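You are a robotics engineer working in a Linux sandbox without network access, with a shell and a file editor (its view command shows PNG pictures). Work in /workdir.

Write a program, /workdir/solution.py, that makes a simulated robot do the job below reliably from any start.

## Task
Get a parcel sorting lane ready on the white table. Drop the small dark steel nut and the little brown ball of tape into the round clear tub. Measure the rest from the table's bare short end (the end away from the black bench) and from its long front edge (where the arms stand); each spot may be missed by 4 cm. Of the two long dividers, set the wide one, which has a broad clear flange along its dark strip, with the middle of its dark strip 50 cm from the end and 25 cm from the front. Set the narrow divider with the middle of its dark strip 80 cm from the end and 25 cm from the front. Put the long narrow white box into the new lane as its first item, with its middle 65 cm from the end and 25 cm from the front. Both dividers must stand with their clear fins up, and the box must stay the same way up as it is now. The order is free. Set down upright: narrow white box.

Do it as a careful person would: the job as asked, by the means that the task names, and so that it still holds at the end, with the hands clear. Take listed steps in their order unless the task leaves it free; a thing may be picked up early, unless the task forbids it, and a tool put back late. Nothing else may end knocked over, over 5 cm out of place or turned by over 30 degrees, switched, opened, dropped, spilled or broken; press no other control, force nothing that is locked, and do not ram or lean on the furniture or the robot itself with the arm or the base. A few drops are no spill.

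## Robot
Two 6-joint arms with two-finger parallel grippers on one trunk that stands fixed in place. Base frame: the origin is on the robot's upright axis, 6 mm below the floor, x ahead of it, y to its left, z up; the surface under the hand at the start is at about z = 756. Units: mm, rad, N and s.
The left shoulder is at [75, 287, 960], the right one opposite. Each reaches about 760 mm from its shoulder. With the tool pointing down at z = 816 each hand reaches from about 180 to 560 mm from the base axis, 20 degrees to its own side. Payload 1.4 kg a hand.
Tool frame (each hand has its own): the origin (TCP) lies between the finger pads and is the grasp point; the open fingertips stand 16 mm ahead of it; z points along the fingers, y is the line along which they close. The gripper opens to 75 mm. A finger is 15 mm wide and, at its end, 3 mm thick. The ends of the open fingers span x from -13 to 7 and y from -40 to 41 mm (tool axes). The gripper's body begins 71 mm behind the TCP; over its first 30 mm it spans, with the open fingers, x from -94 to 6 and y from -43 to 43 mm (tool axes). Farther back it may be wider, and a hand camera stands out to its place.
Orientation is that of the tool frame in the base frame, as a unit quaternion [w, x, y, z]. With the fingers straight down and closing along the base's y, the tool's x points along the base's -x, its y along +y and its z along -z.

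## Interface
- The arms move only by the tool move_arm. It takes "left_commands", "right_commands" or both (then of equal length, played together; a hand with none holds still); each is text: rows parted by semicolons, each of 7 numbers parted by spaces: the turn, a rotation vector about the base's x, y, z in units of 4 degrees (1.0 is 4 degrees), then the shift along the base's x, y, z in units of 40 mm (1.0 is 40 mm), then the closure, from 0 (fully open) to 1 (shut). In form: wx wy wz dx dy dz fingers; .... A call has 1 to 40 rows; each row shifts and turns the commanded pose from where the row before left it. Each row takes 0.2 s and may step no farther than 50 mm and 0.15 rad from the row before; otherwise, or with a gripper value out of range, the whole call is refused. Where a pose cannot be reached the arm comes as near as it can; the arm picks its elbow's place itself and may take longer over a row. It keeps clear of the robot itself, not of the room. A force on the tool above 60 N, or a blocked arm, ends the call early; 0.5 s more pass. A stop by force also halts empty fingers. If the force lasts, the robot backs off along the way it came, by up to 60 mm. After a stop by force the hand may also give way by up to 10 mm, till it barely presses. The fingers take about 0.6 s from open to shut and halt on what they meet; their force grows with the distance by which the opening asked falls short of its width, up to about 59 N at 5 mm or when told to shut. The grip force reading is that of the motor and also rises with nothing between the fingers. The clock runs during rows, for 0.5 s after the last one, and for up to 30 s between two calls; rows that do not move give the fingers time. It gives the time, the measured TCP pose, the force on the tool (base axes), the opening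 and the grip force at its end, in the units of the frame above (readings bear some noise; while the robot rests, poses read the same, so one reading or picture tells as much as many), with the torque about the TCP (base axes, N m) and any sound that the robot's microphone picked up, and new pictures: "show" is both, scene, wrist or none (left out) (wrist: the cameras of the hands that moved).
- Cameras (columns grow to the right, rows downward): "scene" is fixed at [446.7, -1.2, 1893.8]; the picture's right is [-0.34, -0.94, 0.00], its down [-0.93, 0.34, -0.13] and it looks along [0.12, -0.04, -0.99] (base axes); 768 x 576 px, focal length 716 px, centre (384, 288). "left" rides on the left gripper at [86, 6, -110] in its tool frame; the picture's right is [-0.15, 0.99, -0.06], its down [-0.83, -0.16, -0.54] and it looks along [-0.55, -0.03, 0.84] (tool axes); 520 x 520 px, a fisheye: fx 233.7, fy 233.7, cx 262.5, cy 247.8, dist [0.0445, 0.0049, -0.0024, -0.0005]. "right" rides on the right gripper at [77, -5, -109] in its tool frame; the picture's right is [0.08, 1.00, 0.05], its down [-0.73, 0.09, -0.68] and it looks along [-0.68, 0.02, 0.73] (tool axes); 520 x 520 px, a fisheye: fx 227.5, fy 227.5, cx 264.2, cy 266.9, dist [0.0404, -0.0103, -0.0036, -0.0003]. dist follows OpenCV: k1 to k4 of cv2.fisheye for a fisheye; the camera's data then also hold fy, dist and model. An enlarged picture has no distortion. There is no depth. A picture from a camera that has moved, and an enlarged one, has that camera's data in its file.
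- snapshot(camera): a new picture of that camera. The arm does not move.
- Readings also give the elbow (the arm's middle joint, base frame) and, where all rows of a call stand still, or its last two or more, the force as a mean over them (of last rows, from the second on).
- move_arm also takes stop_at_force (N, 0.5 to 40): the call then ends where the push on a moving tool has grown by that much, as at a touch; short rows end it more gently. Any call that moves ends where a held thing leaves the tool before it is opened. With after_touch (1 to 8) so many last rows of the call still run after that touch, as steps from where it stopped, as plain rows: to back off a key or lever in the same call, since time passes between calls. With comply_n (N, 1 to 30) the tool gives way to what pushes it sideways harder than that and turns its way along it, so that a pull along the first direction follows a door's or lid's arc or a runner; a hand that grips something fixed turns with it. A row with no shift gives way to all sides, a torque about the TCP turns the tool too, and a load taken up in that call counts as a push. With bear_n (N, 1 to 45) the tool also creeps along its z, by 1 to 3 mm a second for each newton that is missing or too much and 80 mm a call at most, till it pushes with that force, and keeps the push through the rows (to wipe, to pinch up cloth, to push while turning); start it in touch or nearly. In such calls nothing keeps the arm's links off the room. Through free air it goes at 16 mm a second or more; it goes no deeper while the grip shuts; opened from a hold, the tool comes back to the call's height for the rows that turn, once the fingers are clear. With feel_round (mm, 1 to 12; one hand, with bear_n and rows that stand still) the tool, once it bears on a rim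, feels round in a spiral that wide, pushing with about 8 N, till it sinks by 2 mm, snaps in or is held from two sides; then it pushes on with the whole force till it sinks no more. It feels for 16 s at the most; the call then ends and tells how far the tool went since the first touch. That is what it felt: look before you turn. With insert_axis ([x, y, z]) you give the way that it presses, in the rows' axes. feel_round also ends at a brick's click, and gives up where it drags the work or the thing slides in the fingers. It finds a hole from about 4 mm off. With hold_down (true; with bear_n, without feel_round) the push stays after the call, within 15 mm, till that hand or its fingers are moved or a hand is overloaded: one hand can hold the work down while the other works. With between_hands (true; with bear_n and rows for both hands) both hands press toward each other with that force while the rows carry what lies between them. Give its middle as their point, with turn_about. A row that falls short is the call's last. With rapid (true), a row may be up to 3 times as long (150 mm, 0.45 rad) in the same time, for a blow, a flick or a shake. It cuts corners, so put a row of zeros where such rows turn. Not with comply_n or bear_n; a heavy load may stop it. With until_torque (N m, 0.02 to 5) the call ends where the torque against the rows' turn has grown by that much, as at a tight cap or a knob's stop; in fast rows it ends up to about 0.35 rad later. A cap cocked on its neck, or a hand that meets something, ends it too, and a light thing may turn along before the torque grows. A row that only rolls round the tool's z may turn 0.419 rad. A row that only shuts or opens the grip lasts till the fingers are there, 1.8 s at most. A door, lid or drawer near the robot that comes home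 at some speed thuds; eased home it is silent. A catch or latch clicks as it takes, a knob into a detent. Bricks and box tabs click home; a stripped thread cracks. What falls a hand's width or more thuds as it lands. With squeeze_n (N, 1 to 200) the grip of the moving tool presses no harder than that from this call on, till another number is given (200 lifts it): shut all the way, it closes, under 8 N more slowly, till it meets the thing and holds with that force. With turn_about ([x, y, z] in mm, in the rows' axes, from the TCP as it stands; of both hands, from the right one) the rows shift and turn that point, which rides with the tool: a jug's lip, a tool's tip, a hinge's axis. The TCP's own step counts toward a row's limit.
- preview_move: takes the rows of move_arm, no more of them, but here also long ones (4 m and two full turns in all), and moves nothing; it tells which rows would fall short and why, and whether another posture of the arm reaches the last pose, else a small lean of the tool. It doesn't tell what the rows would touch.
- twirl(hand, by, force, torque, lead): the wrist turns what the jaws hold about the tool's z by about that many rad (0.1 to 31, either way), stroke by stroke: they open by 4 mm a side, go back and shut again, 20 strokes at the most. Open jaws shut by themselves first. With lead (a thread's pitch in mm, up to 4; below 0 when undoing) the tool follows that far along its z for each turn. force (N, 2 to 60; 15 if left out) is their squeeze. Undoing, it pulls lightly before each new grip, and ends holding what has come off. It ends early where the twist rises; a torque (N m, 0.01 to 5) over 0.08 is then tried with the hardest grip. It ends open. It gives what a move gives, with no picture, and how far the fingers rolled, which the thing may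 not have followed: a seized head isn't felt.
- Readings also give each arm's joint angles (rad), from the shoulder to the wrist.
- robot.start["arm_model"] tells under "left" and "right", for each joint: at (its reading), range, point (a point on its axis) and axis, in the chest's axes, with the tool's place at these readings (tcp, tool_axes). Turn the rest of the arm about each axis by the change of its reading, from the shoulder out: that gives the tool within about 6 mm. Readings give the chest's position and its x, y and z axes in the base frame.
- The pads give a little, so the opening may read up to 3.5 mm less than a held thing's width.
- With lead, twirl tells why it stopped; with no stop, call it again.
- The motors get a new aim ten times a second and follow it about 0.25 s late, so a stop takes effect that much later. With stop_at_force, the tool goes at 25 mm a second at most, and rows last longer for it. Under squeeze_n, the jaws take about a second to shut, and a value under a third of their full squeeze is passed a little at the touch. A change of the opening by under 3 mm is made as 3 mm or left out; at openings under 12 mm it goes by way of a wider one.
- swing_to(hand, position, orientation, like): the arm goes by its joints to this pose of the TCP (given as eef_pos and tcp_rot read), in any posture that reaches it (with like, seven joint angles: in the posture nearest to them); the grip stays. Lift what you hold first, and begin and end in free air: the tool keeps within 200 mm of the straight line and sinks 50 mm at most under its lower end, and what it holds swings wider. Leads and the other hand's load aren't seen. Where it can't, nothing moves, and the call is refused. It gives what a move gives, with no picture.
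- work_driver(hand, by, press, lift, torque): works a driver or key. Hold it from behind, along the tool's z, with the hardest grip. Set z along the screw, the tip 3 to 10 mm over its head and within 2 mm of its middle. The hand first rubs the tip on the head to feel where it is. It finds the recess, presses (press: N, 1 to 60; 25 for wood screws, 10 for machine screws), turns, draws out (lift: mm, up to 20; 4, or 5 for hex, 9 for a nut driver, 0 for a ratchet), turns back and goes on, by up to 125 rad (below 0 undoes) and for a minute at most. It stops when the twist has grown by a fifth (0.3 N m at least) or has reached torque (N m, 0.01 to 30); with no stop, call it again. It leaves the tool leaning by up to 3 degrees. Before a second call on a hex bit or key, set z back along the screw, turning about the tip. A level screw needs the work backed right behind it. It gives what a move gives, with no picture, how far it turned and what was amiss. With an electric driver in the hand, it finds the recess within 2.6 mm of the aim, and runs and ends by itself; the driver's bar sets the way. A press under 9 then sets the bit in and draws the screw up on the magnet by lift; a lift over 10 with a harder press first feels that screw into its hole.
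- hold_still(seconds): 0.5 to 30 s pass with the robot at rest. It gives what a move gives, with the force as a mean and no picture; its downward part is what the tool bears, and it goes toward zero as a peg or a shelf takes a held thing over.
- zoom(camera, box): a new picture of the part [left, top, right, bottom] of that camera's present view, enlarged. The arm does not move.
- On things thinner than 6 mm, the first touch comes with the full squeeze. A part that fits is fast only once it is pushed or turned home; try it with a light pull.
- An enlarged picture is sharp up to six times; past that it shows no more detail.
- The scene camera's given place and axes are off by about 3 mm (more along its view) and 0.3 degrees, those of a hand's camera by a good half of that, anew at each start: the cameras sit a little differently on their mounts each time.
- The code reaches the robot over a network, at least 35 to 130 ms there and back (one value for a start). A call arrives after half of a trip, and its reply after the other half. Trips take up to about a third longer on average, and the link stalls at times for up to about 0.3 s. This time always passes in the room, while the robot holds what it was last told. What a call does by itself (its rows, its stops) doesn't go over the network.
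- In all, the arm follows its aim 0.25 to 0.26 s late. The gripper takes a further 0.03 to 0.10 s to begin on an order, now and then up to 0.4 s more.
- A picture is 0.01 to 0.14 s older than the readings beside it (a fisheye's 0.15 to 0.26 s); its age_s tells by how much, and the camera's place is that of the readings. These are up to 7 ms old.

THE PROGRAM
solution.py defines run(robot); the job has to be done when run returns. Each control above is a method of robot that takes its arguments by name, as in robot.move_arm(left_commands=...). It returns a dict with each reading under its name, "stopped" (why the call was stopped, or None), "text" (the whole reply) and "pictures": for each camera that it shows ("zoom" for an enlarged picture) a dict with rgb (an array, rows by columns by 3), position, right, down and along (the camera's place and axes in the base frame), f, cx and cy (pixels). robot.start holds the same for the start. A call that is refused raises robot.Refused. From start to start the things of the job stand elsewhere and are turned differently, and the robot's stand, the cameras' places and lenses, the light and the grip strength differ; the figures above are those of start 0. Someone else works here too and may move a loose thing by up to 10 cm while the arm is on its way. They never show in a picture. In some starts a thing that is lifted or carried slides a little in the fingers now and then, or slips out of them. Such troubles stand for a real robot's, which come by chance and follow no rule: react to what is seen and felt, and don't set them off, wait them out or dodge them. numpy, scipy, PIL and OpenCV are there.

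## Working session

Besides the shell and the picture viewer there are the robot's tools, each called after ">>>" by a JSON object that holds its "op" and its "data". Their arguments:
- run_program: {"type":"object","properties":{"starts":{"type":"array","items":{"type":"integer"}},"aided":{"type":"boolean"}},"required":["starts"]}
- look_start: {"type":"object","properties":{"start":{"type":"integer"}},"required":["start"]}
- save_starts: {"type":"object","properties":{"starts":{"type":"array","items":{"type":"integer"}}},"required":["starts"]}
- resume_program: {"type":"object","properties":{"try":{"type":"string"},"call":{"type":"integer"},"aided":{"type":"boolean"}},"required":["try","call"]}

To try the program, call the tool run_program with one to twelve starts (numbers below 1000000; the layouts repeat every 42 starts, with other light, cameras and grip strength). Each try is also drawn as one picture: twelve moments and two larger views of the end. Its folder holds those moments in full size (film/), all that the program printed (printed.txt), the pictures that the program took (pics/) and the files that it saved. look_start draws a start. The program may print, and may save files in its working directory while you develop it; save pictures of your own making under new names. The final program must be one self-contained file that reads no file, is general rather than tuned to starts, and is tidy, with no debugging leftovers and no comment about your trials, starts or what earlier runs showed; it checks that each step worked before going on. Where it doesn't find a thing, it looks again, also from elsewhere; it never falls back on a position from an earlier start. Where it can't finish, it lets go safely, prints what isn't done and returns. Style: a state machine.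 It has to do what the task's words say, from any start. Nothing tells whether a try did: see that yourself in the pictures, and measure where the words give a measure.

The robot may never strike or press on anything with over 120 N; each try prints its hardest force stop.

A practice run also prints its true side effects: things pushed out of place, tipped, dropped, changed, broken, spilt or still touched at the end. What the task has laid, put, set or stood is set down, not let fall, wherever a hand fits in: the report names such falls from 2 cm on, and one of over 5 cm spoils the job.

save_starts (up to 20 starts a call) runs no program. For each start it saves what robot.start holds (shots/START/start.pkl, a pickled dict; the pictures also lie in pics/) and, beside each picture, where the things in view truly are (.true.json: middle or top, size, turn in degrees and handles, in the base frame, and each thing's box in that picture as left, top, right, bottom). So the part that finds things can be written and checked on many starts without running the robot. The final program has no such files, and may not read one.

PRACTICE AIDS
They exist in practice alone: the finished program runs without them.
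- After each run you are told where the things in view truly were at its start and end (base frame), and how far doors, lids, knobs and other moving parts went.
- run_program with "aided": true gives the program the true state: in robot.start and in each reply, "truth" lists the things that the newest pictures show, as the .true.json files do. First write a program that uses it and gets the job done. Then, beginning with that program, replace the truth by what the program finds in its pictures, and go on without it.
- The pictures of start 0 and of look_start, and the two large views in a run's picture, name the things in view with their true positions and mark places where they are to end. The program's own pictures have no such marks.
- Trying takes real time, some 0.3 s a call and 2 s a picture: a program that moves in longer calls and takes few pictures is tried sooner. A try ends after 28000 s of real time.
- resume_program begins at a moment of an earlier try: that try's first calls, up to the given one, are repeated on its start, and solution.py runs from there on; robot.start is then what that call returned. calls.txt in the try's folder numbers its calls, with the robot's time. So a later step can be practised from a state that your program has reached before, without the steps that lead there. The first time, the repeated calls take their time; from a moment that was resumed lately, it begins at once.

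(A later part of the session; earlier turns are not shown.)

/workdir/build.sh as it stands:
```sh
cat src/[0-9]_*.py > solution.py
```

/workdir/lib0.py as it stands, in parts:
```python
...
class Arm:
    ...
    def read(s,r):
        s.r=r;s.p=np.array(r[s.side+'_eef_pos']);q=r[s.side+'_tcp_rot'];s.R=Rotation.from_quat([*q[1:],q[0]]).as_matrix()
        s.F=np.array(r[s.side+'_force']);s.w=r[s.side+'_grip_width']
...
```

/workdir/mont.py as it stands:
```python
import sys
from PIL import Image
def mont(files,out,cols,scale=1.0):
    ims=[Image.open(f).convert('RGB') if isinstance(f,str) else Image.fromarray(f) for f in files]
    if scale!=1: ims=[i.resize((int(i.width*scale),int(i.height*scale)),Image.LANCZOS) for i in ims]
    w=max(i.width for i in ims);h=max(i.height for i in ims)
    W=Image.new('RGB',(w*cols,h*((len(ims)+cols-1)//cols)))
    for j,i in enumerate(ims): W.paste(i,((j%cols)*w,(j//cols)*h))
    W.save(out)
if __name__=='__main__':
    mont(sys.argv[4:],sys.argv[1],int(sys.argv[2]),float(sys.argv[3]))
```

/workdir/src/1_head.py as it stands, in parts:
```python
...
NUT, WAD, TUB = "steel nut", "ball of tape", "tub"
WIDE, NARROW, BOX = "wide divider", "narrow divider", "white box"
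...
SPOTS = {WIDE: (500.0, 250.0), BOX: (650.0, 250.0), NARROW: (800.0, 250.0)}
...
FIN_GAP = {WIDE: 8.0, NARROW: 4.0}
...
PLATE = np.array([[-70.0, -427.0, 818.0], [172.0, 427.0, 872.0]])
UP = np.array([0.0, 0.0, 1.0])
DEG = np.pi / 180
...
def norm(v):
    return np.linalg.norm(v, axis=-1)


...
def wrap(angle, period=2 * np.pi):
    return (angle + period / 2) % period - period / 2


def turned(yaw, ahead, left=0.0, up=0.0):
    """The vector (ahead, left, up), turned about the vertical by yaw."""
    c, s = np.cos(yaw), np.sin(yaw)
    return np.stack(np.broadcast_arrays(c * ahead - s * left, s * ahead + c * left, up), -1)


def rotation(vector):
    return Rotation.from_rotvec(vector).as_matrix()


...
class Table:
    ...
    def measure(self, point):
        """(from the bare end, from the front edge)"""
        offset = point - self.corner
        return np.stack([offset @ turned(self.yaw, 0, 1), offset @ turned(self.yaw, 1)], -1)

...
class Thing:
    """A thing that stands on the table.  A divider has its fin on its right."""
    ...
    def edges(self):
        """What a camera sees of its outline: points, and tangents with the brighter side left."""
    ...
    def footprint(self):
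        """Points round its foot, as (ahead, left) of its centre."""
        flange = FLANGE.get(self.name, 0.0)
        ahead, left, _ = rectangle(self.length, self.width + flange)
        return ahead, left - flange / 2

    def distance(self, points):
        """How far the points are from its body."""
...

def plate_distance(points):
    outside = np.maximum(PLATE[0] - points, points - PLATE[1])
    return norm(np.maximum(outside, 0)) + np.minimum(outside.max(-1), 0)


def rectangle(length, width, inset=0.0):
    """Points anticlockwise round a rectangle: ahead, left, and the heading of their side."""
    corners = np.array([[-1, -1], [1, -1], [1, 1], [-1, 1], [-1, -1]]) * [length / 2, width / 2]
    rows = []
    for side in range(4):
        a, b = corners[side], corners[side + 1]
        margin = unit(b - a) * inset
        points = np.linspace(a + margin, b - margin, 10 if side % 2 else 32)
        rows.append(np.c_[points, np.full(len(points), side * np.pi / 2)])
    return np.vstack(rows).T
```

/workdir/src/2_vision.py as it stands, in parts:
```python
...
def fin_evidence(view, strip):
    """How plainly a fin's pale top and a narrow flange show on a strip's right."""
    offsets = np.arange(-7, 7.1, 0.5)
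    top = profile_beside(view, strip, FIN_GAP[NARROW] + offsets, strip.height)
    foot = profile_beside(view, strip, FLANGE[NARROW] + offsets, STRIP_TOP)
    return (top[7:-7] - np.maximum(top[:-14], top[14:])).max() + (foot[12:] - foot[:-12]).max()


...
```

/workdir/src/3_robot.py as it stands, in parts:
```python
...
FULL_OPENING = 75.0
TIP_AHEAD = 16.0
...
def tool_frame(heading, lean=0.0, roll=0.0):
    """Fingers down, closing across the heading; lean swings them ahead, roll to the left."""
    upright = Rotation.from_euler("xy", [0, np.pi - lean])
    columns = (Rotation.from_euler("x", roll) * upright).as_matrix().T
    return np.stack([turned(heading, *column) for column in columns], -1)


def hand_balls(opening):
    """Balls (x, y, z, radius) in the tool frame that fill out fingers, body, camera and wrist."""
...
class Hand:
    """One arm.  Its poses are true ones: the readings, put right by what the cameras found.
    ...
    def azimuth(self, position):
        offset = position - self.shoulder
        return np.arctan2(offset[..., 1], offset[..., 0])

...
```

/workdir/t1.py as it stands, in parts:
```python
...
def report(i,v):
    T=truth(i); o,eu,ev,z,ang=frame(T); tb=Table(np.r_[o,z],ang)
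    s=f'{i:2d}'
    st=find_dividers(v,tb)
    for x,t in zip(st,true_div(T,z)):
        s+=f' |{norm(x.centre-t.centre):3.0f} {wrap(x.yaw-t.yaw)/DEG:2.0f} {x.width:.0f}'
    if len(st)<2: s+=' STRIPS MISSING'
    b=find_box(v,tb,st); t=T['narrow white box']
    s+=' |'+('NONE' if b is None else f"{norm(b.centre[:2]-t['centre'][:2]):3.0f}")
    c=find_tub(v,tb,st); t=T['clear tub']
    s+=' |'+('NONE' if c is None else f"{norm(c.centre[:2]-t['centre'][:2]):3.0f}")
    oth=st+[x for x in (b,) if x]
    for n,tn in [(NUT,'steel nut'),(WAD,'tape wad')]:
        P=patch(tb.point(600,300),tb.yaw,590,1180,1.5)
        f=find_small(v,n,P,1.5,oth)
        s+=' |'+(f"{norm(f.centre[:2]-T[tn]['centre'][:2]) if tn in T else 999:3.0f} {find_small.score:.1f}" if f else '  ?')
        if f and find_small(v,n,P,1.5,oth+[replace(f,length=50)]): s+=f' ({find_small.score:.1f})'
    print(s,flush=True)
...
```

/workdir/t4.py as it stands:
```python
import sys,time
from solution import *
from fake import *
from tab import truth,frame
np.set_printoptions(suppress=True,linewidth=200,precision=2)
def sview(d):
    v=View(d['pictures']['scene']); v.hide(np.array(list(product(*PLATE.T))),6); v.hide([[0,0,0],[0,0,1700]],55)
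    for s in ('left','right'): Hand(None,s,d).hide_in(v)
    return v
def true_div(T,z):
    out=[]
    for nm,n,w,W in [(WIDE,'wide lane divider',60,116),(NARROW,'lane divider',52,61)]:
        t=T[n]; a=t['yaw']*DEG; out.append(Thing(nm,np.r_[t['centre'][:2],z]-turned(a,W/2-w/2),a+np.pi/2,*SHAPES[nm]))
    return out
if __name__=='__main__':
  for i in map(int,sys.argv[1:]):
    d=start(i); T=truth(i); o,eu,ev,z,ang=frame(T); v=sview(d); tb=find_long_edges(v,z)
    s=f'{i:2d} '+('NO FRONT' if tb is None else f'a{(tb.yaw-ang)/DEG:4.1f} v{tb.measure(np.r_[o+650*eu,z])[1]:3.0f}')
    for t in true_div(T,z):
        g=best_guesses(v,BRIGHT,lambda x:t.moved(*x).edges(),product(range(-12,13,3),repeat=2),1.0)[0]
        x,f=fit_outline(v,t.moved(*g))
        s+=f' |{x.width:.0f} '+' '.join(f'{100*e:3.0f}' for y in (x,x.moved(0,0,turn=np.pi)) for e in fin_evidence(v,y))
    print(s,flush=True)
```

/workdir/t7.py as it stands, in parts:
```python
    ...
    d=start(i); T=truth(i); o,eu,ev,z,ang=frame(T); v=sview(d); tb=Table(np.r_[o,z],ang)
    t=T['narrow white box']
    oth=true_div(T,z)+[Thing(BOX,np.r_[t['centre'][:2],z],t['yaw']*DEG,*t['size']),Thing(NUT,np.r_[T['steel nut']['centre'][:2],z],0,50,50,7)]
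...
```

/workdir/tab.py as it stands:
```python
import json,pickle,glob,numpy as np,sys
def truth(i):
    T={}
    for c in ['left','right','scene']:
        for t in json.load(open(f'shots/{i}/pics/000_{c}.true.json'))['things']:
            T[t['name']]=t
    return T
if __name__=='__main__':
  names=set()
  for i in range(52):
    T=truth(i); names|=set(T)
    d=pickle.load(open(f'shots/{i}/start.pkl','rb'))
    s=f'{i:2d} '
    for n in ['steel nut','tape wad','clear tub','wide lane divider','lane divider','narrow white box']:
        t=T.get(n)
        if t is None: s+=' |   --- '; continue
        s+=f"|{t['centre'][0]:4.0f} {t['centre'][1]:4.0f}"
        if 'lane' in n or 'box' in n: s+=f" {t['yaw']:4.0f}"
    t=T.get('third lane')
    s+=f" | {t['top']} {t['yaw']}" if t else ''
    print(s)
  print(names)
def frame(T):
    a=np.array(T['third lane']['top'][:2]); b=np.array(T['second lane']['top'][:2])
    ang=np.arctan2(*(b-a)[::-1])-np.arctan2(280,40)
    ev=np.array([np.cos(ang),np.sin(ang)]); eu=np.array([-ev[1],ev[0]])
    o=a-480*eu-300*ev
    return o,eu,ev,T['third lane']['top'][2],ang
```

```bash
cd /workdir && python - <<'EOF'
s=open('src/2_vision.py').read()
s=s.replace('''    return (top[7:-7] - np.maximum''','''    if foot[6] < -0.35:
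        return 0.0
    return (top[7:-7] - np.maximum''')
open('src/2_vision.py','w').write(s)
s=open('src/1_head.py').read()
a=s.index('def plate_distance'); b=s.index('def rectangle')
s=s[:a]+s[b:]
open('src/1_head.py','w').write(s)
EOF
cat > src/4_planning.py <<'EOF'


# ---------------------------------------------------------------- planning

OPENINGS = {NUT: 42.0, WAD: 60.0, WIDE: 44.0, NARROW: 44.0, BOX: FULL_OPENING}
LOW_LIFT, HIGH_LIFT = 22.0, 72.0
FIN_GRIP_HEIGHT = 32.0
BOX_GRIP_DEPTH = 14.0


def plate_obstacle(table):
    """The robot's shoulder plate, as if it stood on the table."""
    length, width, _ = PLATE[1] - PLATE[0]
    level = table.corner[2]
    return Thing("plate", np.r_[PLATE.mean(0)[:2], level], 0.0, length, width, PLATE[1, 2] - level)


def room_at(points, obstacles):
    return np.min([obstacle.distance(points) for obstacle in obstacles], axis=0)


def hand_room(position, frame, opening, obstacles):
    balls = hand_balls(opening)
    return (room_at(position + balls[:, :3] @ frame.T, obstacles) - balls[:, 3]).min()


def tightness(room, ample):
    """0 with ample room, 1 with none, and more with an overlap."""
    return (np.maximum(ample - room, 0) / ample) ** 2


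def best_reach(hand, points, opening, obstacles):
    """(cost, position, frame) of the easiest way to have the fingertips at one of the points."""
    options = []
    for (rank, point), swing, lean in product(enumerate(points), range(-90, 91, 15), range(0, 46, 5)):
        heading = hand.azimuth(point)
        frame = rotation(turned(heading, 0, -lean * DEG)) @ tool_frame(heading + swing * DEG)
        if len(points) == 1:
            frame = tool_frame(heading + swing * DEG, lean * DEG)
        position = point - frame @ [-1, 0, TIP_AHEAD - 3]
        cost = (0.04 * rank + abs(swing) / 500 + (lean / 45) ** 2
                + 1.5 * tightness(hand.slack(position, frame), 30)
                + 2 * tightness(hand_room(position, frame, opening, obstacles), 25))
        options.append((cost, position, frame))
    return min(options, key=lambda option: option[0])


@dataclass
class Grasp:
    """A hold on a divider's fin or across the box."""
    hand: Hand
    turn: float         # of the hand's heading against the thing: 0 or pi
    back: float         # from the thing's middle, against the heading
    lean: float
    roll: float

    @property
    def cost(self):
        return (self.lean / DEG) ** 2 / 8 + 40 * abs(self.roll / DEG)

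    def effort(self, thing):
        """What it costs to hold the thing so, as mm of path."""
        return 300 + self.cost + 400 * (self.back / (45 if thing.name == BOX else 120)) ** 2

    def pose(self, thing):
        if thing.name == BOX:
            left, up = 0.0, thing.height - BOX_GRIP_DEPTH
        else:
            left, up = -thing.width / 2 - FIN_GAP[thing.name], FIN_GRIP_HEIGHT
        return (thing.point(-self.back * np.cos(self.turn), left, up),
                tool_frame(thing.yaw + self.turn, self.lean, self.roll))


def all_grasps(hands, thing):
    if thing.name == BOX:
        backs, rolls = (-20, 0, 20, 40), (0, -8, 8, -15, 15, -22, 22)
    else:
        backs, rolls = (-80, -40, 0, 40, 80, 120), (0,)
    return [Grasp(hand, turn, back, lean * DEG, roll * DEG) for hand, turn, back, lean, roll
            in product(hands, (0, np.pi), backs, (0, 15, 28), rolls)]


@dataclass
class Carry:
    """One hold on a thing, and the places that it goes through, from the first to the last."""
    grasp: Grasp
    places: list
    lift: float


class Planner:
    """Finds the way of one thing over the table, on a grid of places and turns round it."""
    STEP, TURN, CELL = 16.0, 6 * DEG, 4.0

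    def __init__(self, table, hands, thing, obstacles, lift):
        self.table, self.thing, self.obstacles, self.lift = table, thing, obstacles, lift
        self.charts, self.graphs = {}, {}
        origin = table.measure(thing.centre)
        self.axes = [start + self.STEP * np.arange(min(round((low - start) / self.STEP), 0),
                                                   max(round((high - start) / self.STEP), 0) + 1)
                     for start, low, high in zip(origin, (440, 70), (1120, 470))]
        self.axes.append(thing.yaw + np.arange(0, 2 * np.pi - 0.01, self.TURN))
        self.shape = tuple(len(axis) for axis in self.axes)
        from_end, from_front, yaw = (values.ravel() for values in np.meshgrid(*self.axes, indexing="ij"))
        self.places = replace(thing, centre=table.point(from_end, from_front), yaw=yaw)
        self.start = self.node_of(thing)
        ahead, left = thing.footprint()
        self.room = self.room_for([(a, b, lift, 0.0) for a, b in zip(ahead[::2], left[::2])])
        self.grasps = all_grasps(hands, thing)

    def place(self, nodes):
        return replace(self.thing, centre=self.places.centre[nodes], yaw=self.places.yaw[nodes])

    def way_from(self, place):
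        return np.hypot(norm(self.places.centre - place.centre),
                        wrap(self.places.yaw - place.yaw) * self.thing.length / 3)

    def node_of(self, place):
        return int(self.way_from(place).argmin())

    def room_for(self, balls):
        """The room round balls (ahead, left, up, radius) that ride with the thing, at each node."""
        room = np.full(self.shape, np.inf)
        for ahead, left, up, radius in balls:
            height = 8 * round(up / 8)
            if height not in self.charts:
                points = self.table.point(np.arange(0, 1700, self.CELL)[:, None],
                                          np.arange(-500, 1100, self.CELL), height)
                self.charts[height] = room_at(points, self.obstacles)
            inward, along, _ = turned(self.axes[2] - self.table.yaw, ahead, left).T
            rows = np.rint((self.axes[0][:, None, None] + along) / self.CELL).astype(int)
            columns = np.rint((self.axes[1][:, None] + inward + 500) / self.CELL).astype(int)
            room = np.minimum(room, self.charts[height][rows, columns] - radius)
        return room.ravel()

    def strain(self, grasp, place):
        """What it costs to take or leave the thing at this place; infinite if it can't be done."""
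        pose = grasp.pose(place)
        slack = grasp.hand.slack(*pose)
        if slack < 4:
            return np.inf
        room = hand_room(*pose, OPENINGS[place.name], self.obstacles)
        return 400 * (tightness(slack, 35) + tightness(room, 20)) if room > 0 else np.inf

    def suited(self, places, count):
        """The best grasps that work at each of the places, with their costs."""
        options = []
        for grasp in self.grasps:
            cost = grasp.effort(self.thing)
            for place in places:
                cost += self.strain(grasp, place) if cost < np.inf else 0
            if cost < np.inf:
                options.append((cost, grasp))
        chosen = []
        for cost, grasp in sorted(options, key=lambda option: option[0]):
            if sum(other.hand is grasp.hand and other.turn == grasp.turn for _, other in chosen) < count:
                chosen.append((cost, grasp))
        return chosen

    def weights(self, grasp, passable):
        """The cost of a mm of path at each node, held so; infinite where it can't go."""
        weights = np.where(passable, 1 + 6 * tightness(self.room, 45), np.inf)
        if grasp is None:
            return weights
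        position, frame = grasp.pose(replace(self.thing, centre=self.lift / 2 * UP, yaw=0.0))
        balls = hand_balls(self.thing.width if self.thing.name == BOX else 0.0)
        balls[:, :3] = position + balls[:, :3] @ frame.T
        room = self.room_for(balls)
        near = norm((self.places.centre - grasp.hand.shoulder)[:, :2]) < 640 + abs(grasp.back)
        nodes = np.flatnonzero(passable & near & (room > 0))
        slack = np.zeros(len(room))
        slack[nodes] = grasp.hand.slack(*grasp.pose(self.place(nodes))) if len(nodes) else 0
        return np.where(slack > 0, weights + 6 * tightness(room, 35) + 3 * tightness(slack, 30), np.inf)

    def routes(self, weights, end_costs):
        """The least cost from each node to an end, and the next node on that way."""
        count = len(weights)
        index = np.pad(np.arange(count).reshape(self.shape), ((1, 1), (1, 1), (0, 0)),
                       constant_values=count)
        weights = np.r_[weights, np.inf]
        nodes = np.flatnonzero(weights < np.inf)
        ends = nodes[end_costs[nodes] < np.inf]
        links = [(np.full(len(ends), count), ends, end_costs[ends] + 1)]
        sizes = np.array([self.STEP, self.STEP, self.TURN * self.thing.length / 3])
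        for step in list(product((-1, 0, 1), repeat=3))[14:]:
            beside = np.roll(index, step, (0, 1, 2))[1:-1, 1:-1].ravel()[nodes]
            costs = (weights[nodes] + weights[beside]) / 2 * norm(sizes * step)
            links.append((nodes[costs < np.inf], beside[costs < np.inf], costs[costs < np.inf]))
        rows, columns, costs = map(np.concatenate, zip(*links))
        graph = coo_matrix((costs, (rows, columns)), shape=(count + 1, count + 1)).tocsr()
        totals, following = dijkstra(graph, False, count, return_predecessors=True)
        return totals[:-1], following

    def plan(self, goals, holds):
        """The first Carry toward one of the goals (cost, place), in so many holds at most."""
        ends = {self.node_of(place): (cost, place)
                for cost, place in sorted(goals, key=lambda goal: -goal[0])}
        end_costs = np.full(len(self.room), np.inf)
        end_costs[list(ends)] = [cost for cost, _ in ends.values()]
        # Near a tight start or goal, the thing may be as close to others as it is there.
        needed = np.min([self.room[node] - 3 + 0.15 * self.way_from(self.place(node))
                         for node in (self.start, *ends)], axis=0)
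        passable = self.room > np.minimum(needed, 14)
        if self.routes(self.weights(None, passable), end_costs)[0][self.start] == np.inf:
            return None
        for _ in range(holds):
            best = min(self.carries(passable, end_costs, ends), key=lambda option: option[0],
                       default=None)
            if best is not None:
                return best[1]
            end_costs, ends = self.relay_costs(passable, end_costs, ends), {}
        return None

    def carries(self, passable, end_costs, ends):
        """(cost, Carry) for the likeliest grasps that get the thing to an end in one hold."""
        options = [option for _, place in ends.values() for option in self.suited([self.thing, place], 2)]
        tried = []
        for cost, grasp in options if ends else self.suited([self.thing], 3):
            if any(grasp is other for other in tried):
                continue
            tried.append(grasp)
            totals, following = self.routes(self.weights(grasp, passable), end_costs)
            if totals[self.start] == np.inf:
                continue
            nodes = [self.start]
            while following[nodes[-1]] < len(totals):
                nodes.append(following[nodes[-1]])
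            places = [self.place(node) for node in nodes]
            if ends:
                places[max(len(places) - 1, 1):] = [ends[nodes[-1]][1]]
            yield cost + totals[self.start], Carry(grasp, places, self.lift)

    def relay_costs(self, passable, end_costs, ends):
        """What is left to do from each node, were the thing set down there for another hold."""
        relay = np.full(len(end_costs), np.inf)
        for _, place in ends.values():
            for cost, grasp in self.suited([place], 2):
                weights = self.weights(grasp, passable)
                relay = np.minimum(relay, cost + 200 * weights + self.routes(weights, end_costs)[0])
        relay[(self.room < 20) | (self.way_from(self.thing) < 30)] = np.inf
        return relay


def goals_for(table, thing, obstacles, spot, play):
    """(cost, place) of the best place near a spot, for each way round, along the table's end."""
    goals = []
    ahead, left = thing.footprint()
    offsets = np.linspace(-play, play, 9)
    for yaw in (table.yaw, table.yaw + np.pi):
        options = []
        for along, inward in product(offsets, offsets):
            place = replace(thing, centre=table.point(spot[0] + along, spot[1] + inward), yaw=yaw)
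            room = room_at(place.point(ahead, left, LOW_LIFT), obstacles).min()
            if room > -15 and np.hypot(along, inward) <= play:
                options.append((along ** 2 + inward ** 2 + 1200 * tightness(room, 16), place))
        goals += sorted(options, key=lambda option: option[0])[:1]
    return goals
EOF
sh build.sh
cat > t8.py <<'EOF'
from t4 import *
from mont import mont
def world(i):
    d=start(i); T=truth(i); o,eu,ev,z,ang=frame(T); tb=Table(np.r_[o,z],ang)
    w,n=true_div(T,z); t=T['narrow white box']; b=Thing(BOX,np.r_[t['centre'][:2],z],t['yaw']*DEG+np.pi/2,t['size'][1],t['size'][0],t['size'][2])
    t=T['clear tub']; c=Thing(TUB,np.r_[t['centre'][:2],z],0,t['size'][0],t['size'][0],t['size'][2])
    return tb,{x.name:x for x in (w,n,b,c)},[Hand(None,s,d) for s in ('left','right')]
def draw(im,tb,t,col,th=1):
    P=t.point(*t.footprint()) if t.name!=TUB else t.edges()[0]
    m=tb.measure(P); cv2.polylines(im,[np.c_[(1300-m[:,0])/3,(700-m[:,1])/3].astype(np.int32)],True,col,th)
def dotp(im,tb,p,col):
    m=tb.measure(p); cv2.circle(im,(int((1300-m[0])/3),int((700-m[1])/3)),2,col,-1)
if __name__=='__main__':
  ims=[]
  for i in map(int,sys.argv[2:]):
    tb,W,H=world(i); im=np.full((280,400,3),255,np.uint8); s=f'{i:2d}'; t0=time.time()
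    for t in [*W.values(),plate_obstacle(tb)]: draw(im,tb,t,(0,0,0),2)
    cv2.line(im,(0,233),(400,233),(0,0,0)); cv2.putText(im,str(i),(5,20),0,.6,(0,0,0))
    def go(n,spot,col,lift=LOW_LIFT,play=26):
        global s
        for k in range(3):
            ob=[t for t in W.values() if t.name!=n]+[plate_obstacle(tb)]
            G=goals_for(tb,W[n],ob,spot,play)
            c=Planner(tb,H,W[n],ob,lift).plan(G,2) if G else None
            if c is None: s+=f' |{n[:2]} X'; return False
            g=c.grasp; W[n]=c.places[-1]; m=tb.measure(W[n].centre)
            s+=f' |{n[:2]} {g.hand.side[0]} b{g.back} l{g.lean/DEG:.0f}'+(f' r{g.roll/DEG:.0f}' if g.roll else '')+(f' {m.round()}' if norm(m-spot)>3 else '')
            for p in c.places[::2]+c.places[-1:]: draw(im,tb,p,col); dotp(im,tb,g.pose(p)[0],col)
            if norm(m-spot)<play+1 and abs(wrap(W[n].yaw-tb.yaw,np.pi))<.01: return True
    go(WIDE,SPOTS[WIDE],(255,150,150))
    if not go(BOX,SPOTS[BOX],(0,180,0)):
        go(NARROW,(800,400),(150,150,255)); go(BOX,SPOTS[BOX],(0,180,0)) or go(BOX,SPOTS[BOX],(200,200,0),HIGH_LIFT)
    go(NARROW,SPOTS[NARROW],(0,0,255))
    print(s,f'{time.time()-t0:.0f}s',flush=True); ims.append(im)
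  mont(ims,f'view/{sys.argv[1]}.png',4)
EOF
export OMP_NUM_THREADS=1; python t8.py a 0 7 9 32 > a.log & python t8.py b 28 40 23 11 > b.log; wait; cat a.log b.log; python mont.py view/c.png 1 1 view/a.png view/b.png
```

```text
 0 |wi r b120 l28 |wh l b40 l28 |na l b40 l28 1s
 7 |wi r b40 l28 |wh l b20 l0 r-22 |na l b40 l15 2s
 9 |wi l b-80 l15 |wh l b0 l0 |na X 1s
32 |wi X |wh X |na X |wh X |wh l b0 l28 |na X 4s
28 |wi r b0 l28 |wh l b0 l15 r-22 |na l b40 l15 2s
40 |wi l b0 l0 [685. 204.] |wi r b0 l0 [520. 250.] |wh X |na l b40 l28 |wh l b0 l28 |na l b40 l28 4s
23 |wi r b0 l28 [526. 250.] |wh X |na l b40 l28 |wh l b0 l28 |na l b40 l28 2s
11 |wi r b0 l15 |wh X |na l b40 l28 |wh l b20 l28 |na l b80 l28 3s
```

View /workdir/view/c.png

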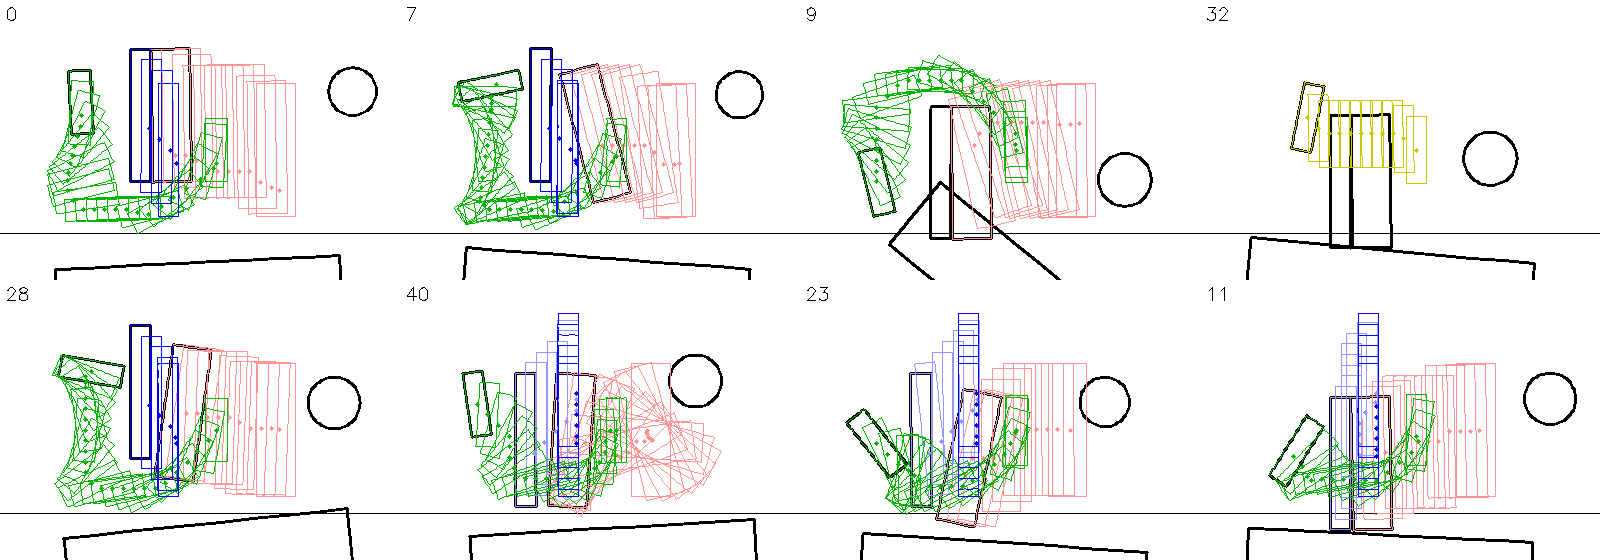

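```bash
cd /workdir && python - <<'EOF'
from tab import *
A=np.array([truth(i)['narrow white box']['size'] for i in range(52)]); print((A[:,0]/A[:,1]).std(),(A[:,0]/A[:,1]).mean(),(A[:,2]/A[:,1]).std(),(A[:,2]/A[:,1]).mean())
for n in ['wide lane divider','lane divider','clear tub']:
    A=np.array([truth(i)[n]['size'] for i in range(52)]); print(A.min(0),A.max(0),(A[:,2]/A[:,1]).mean())
from t8 import *
for i in [7,28,19,31]:
    tb,W,H=world(i); b=W[BOX]
    print(i,norm((b.centre-H[0].shoulder)[:2]).round(),(wrap(b.yaw-H[0].azimuth(b.centre),np.pi)/DEG).round(),[(r,max((int(H[0].slack(*Grasp(H[0],t,k,l*DEG,s*r*DEG).pose(b))),l,k) for t in (0,np.pi) for k in (-20,0,20) for l in (-15,0,15,28) for s in (1,-1))) for r in (0,8,12,15,18,22)])
EOF
```

```text
0.02131754601968731 0.3094837072715304 0.029605767247682883 0.4242772813992509
[116. 398.  47.] [116. 398.  47.] 0.1180904522613065
[ 61. 398.  47.] [ 61. 398.  47.] 0.1180904522613065
[139. 135.  70.] [161. 157.  81.] 0.5178817086156459
7 609.0 -83.0 [(0, (-73, -15, 20)), (8, (-41, 28, 0)), (12, (-24, 28, 0)), (15, (-12, 28, 20)), (18, (0, 28, 20)), (22, (16, 28, 20))]
28 602.0 75.0 [(0, (-50, -15, -20)), (8, (-19, -15, -20)), (12, (-4, 28, 20)), (15, (7, 28, 20)), (18, (19, 28, 20)), (22, (35, 28, 20))]
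19 534.0 81.0 [(0, (2, -15, 20)), (8, (33, 28, 20)), (12, (50, 28, 0)), (15, (62, 28, 20)), (18, (75, 28, 20)), (22, (91, 28, 20))]
31 546.0 -76.0 [(0, (0, -15, 20)), (8, (32, -15, -20)), (12, (48, 28, 20)), (15, (60, 28, 20)), (18, (73, 28, 20)), (22, (89, 28, 20))]
```

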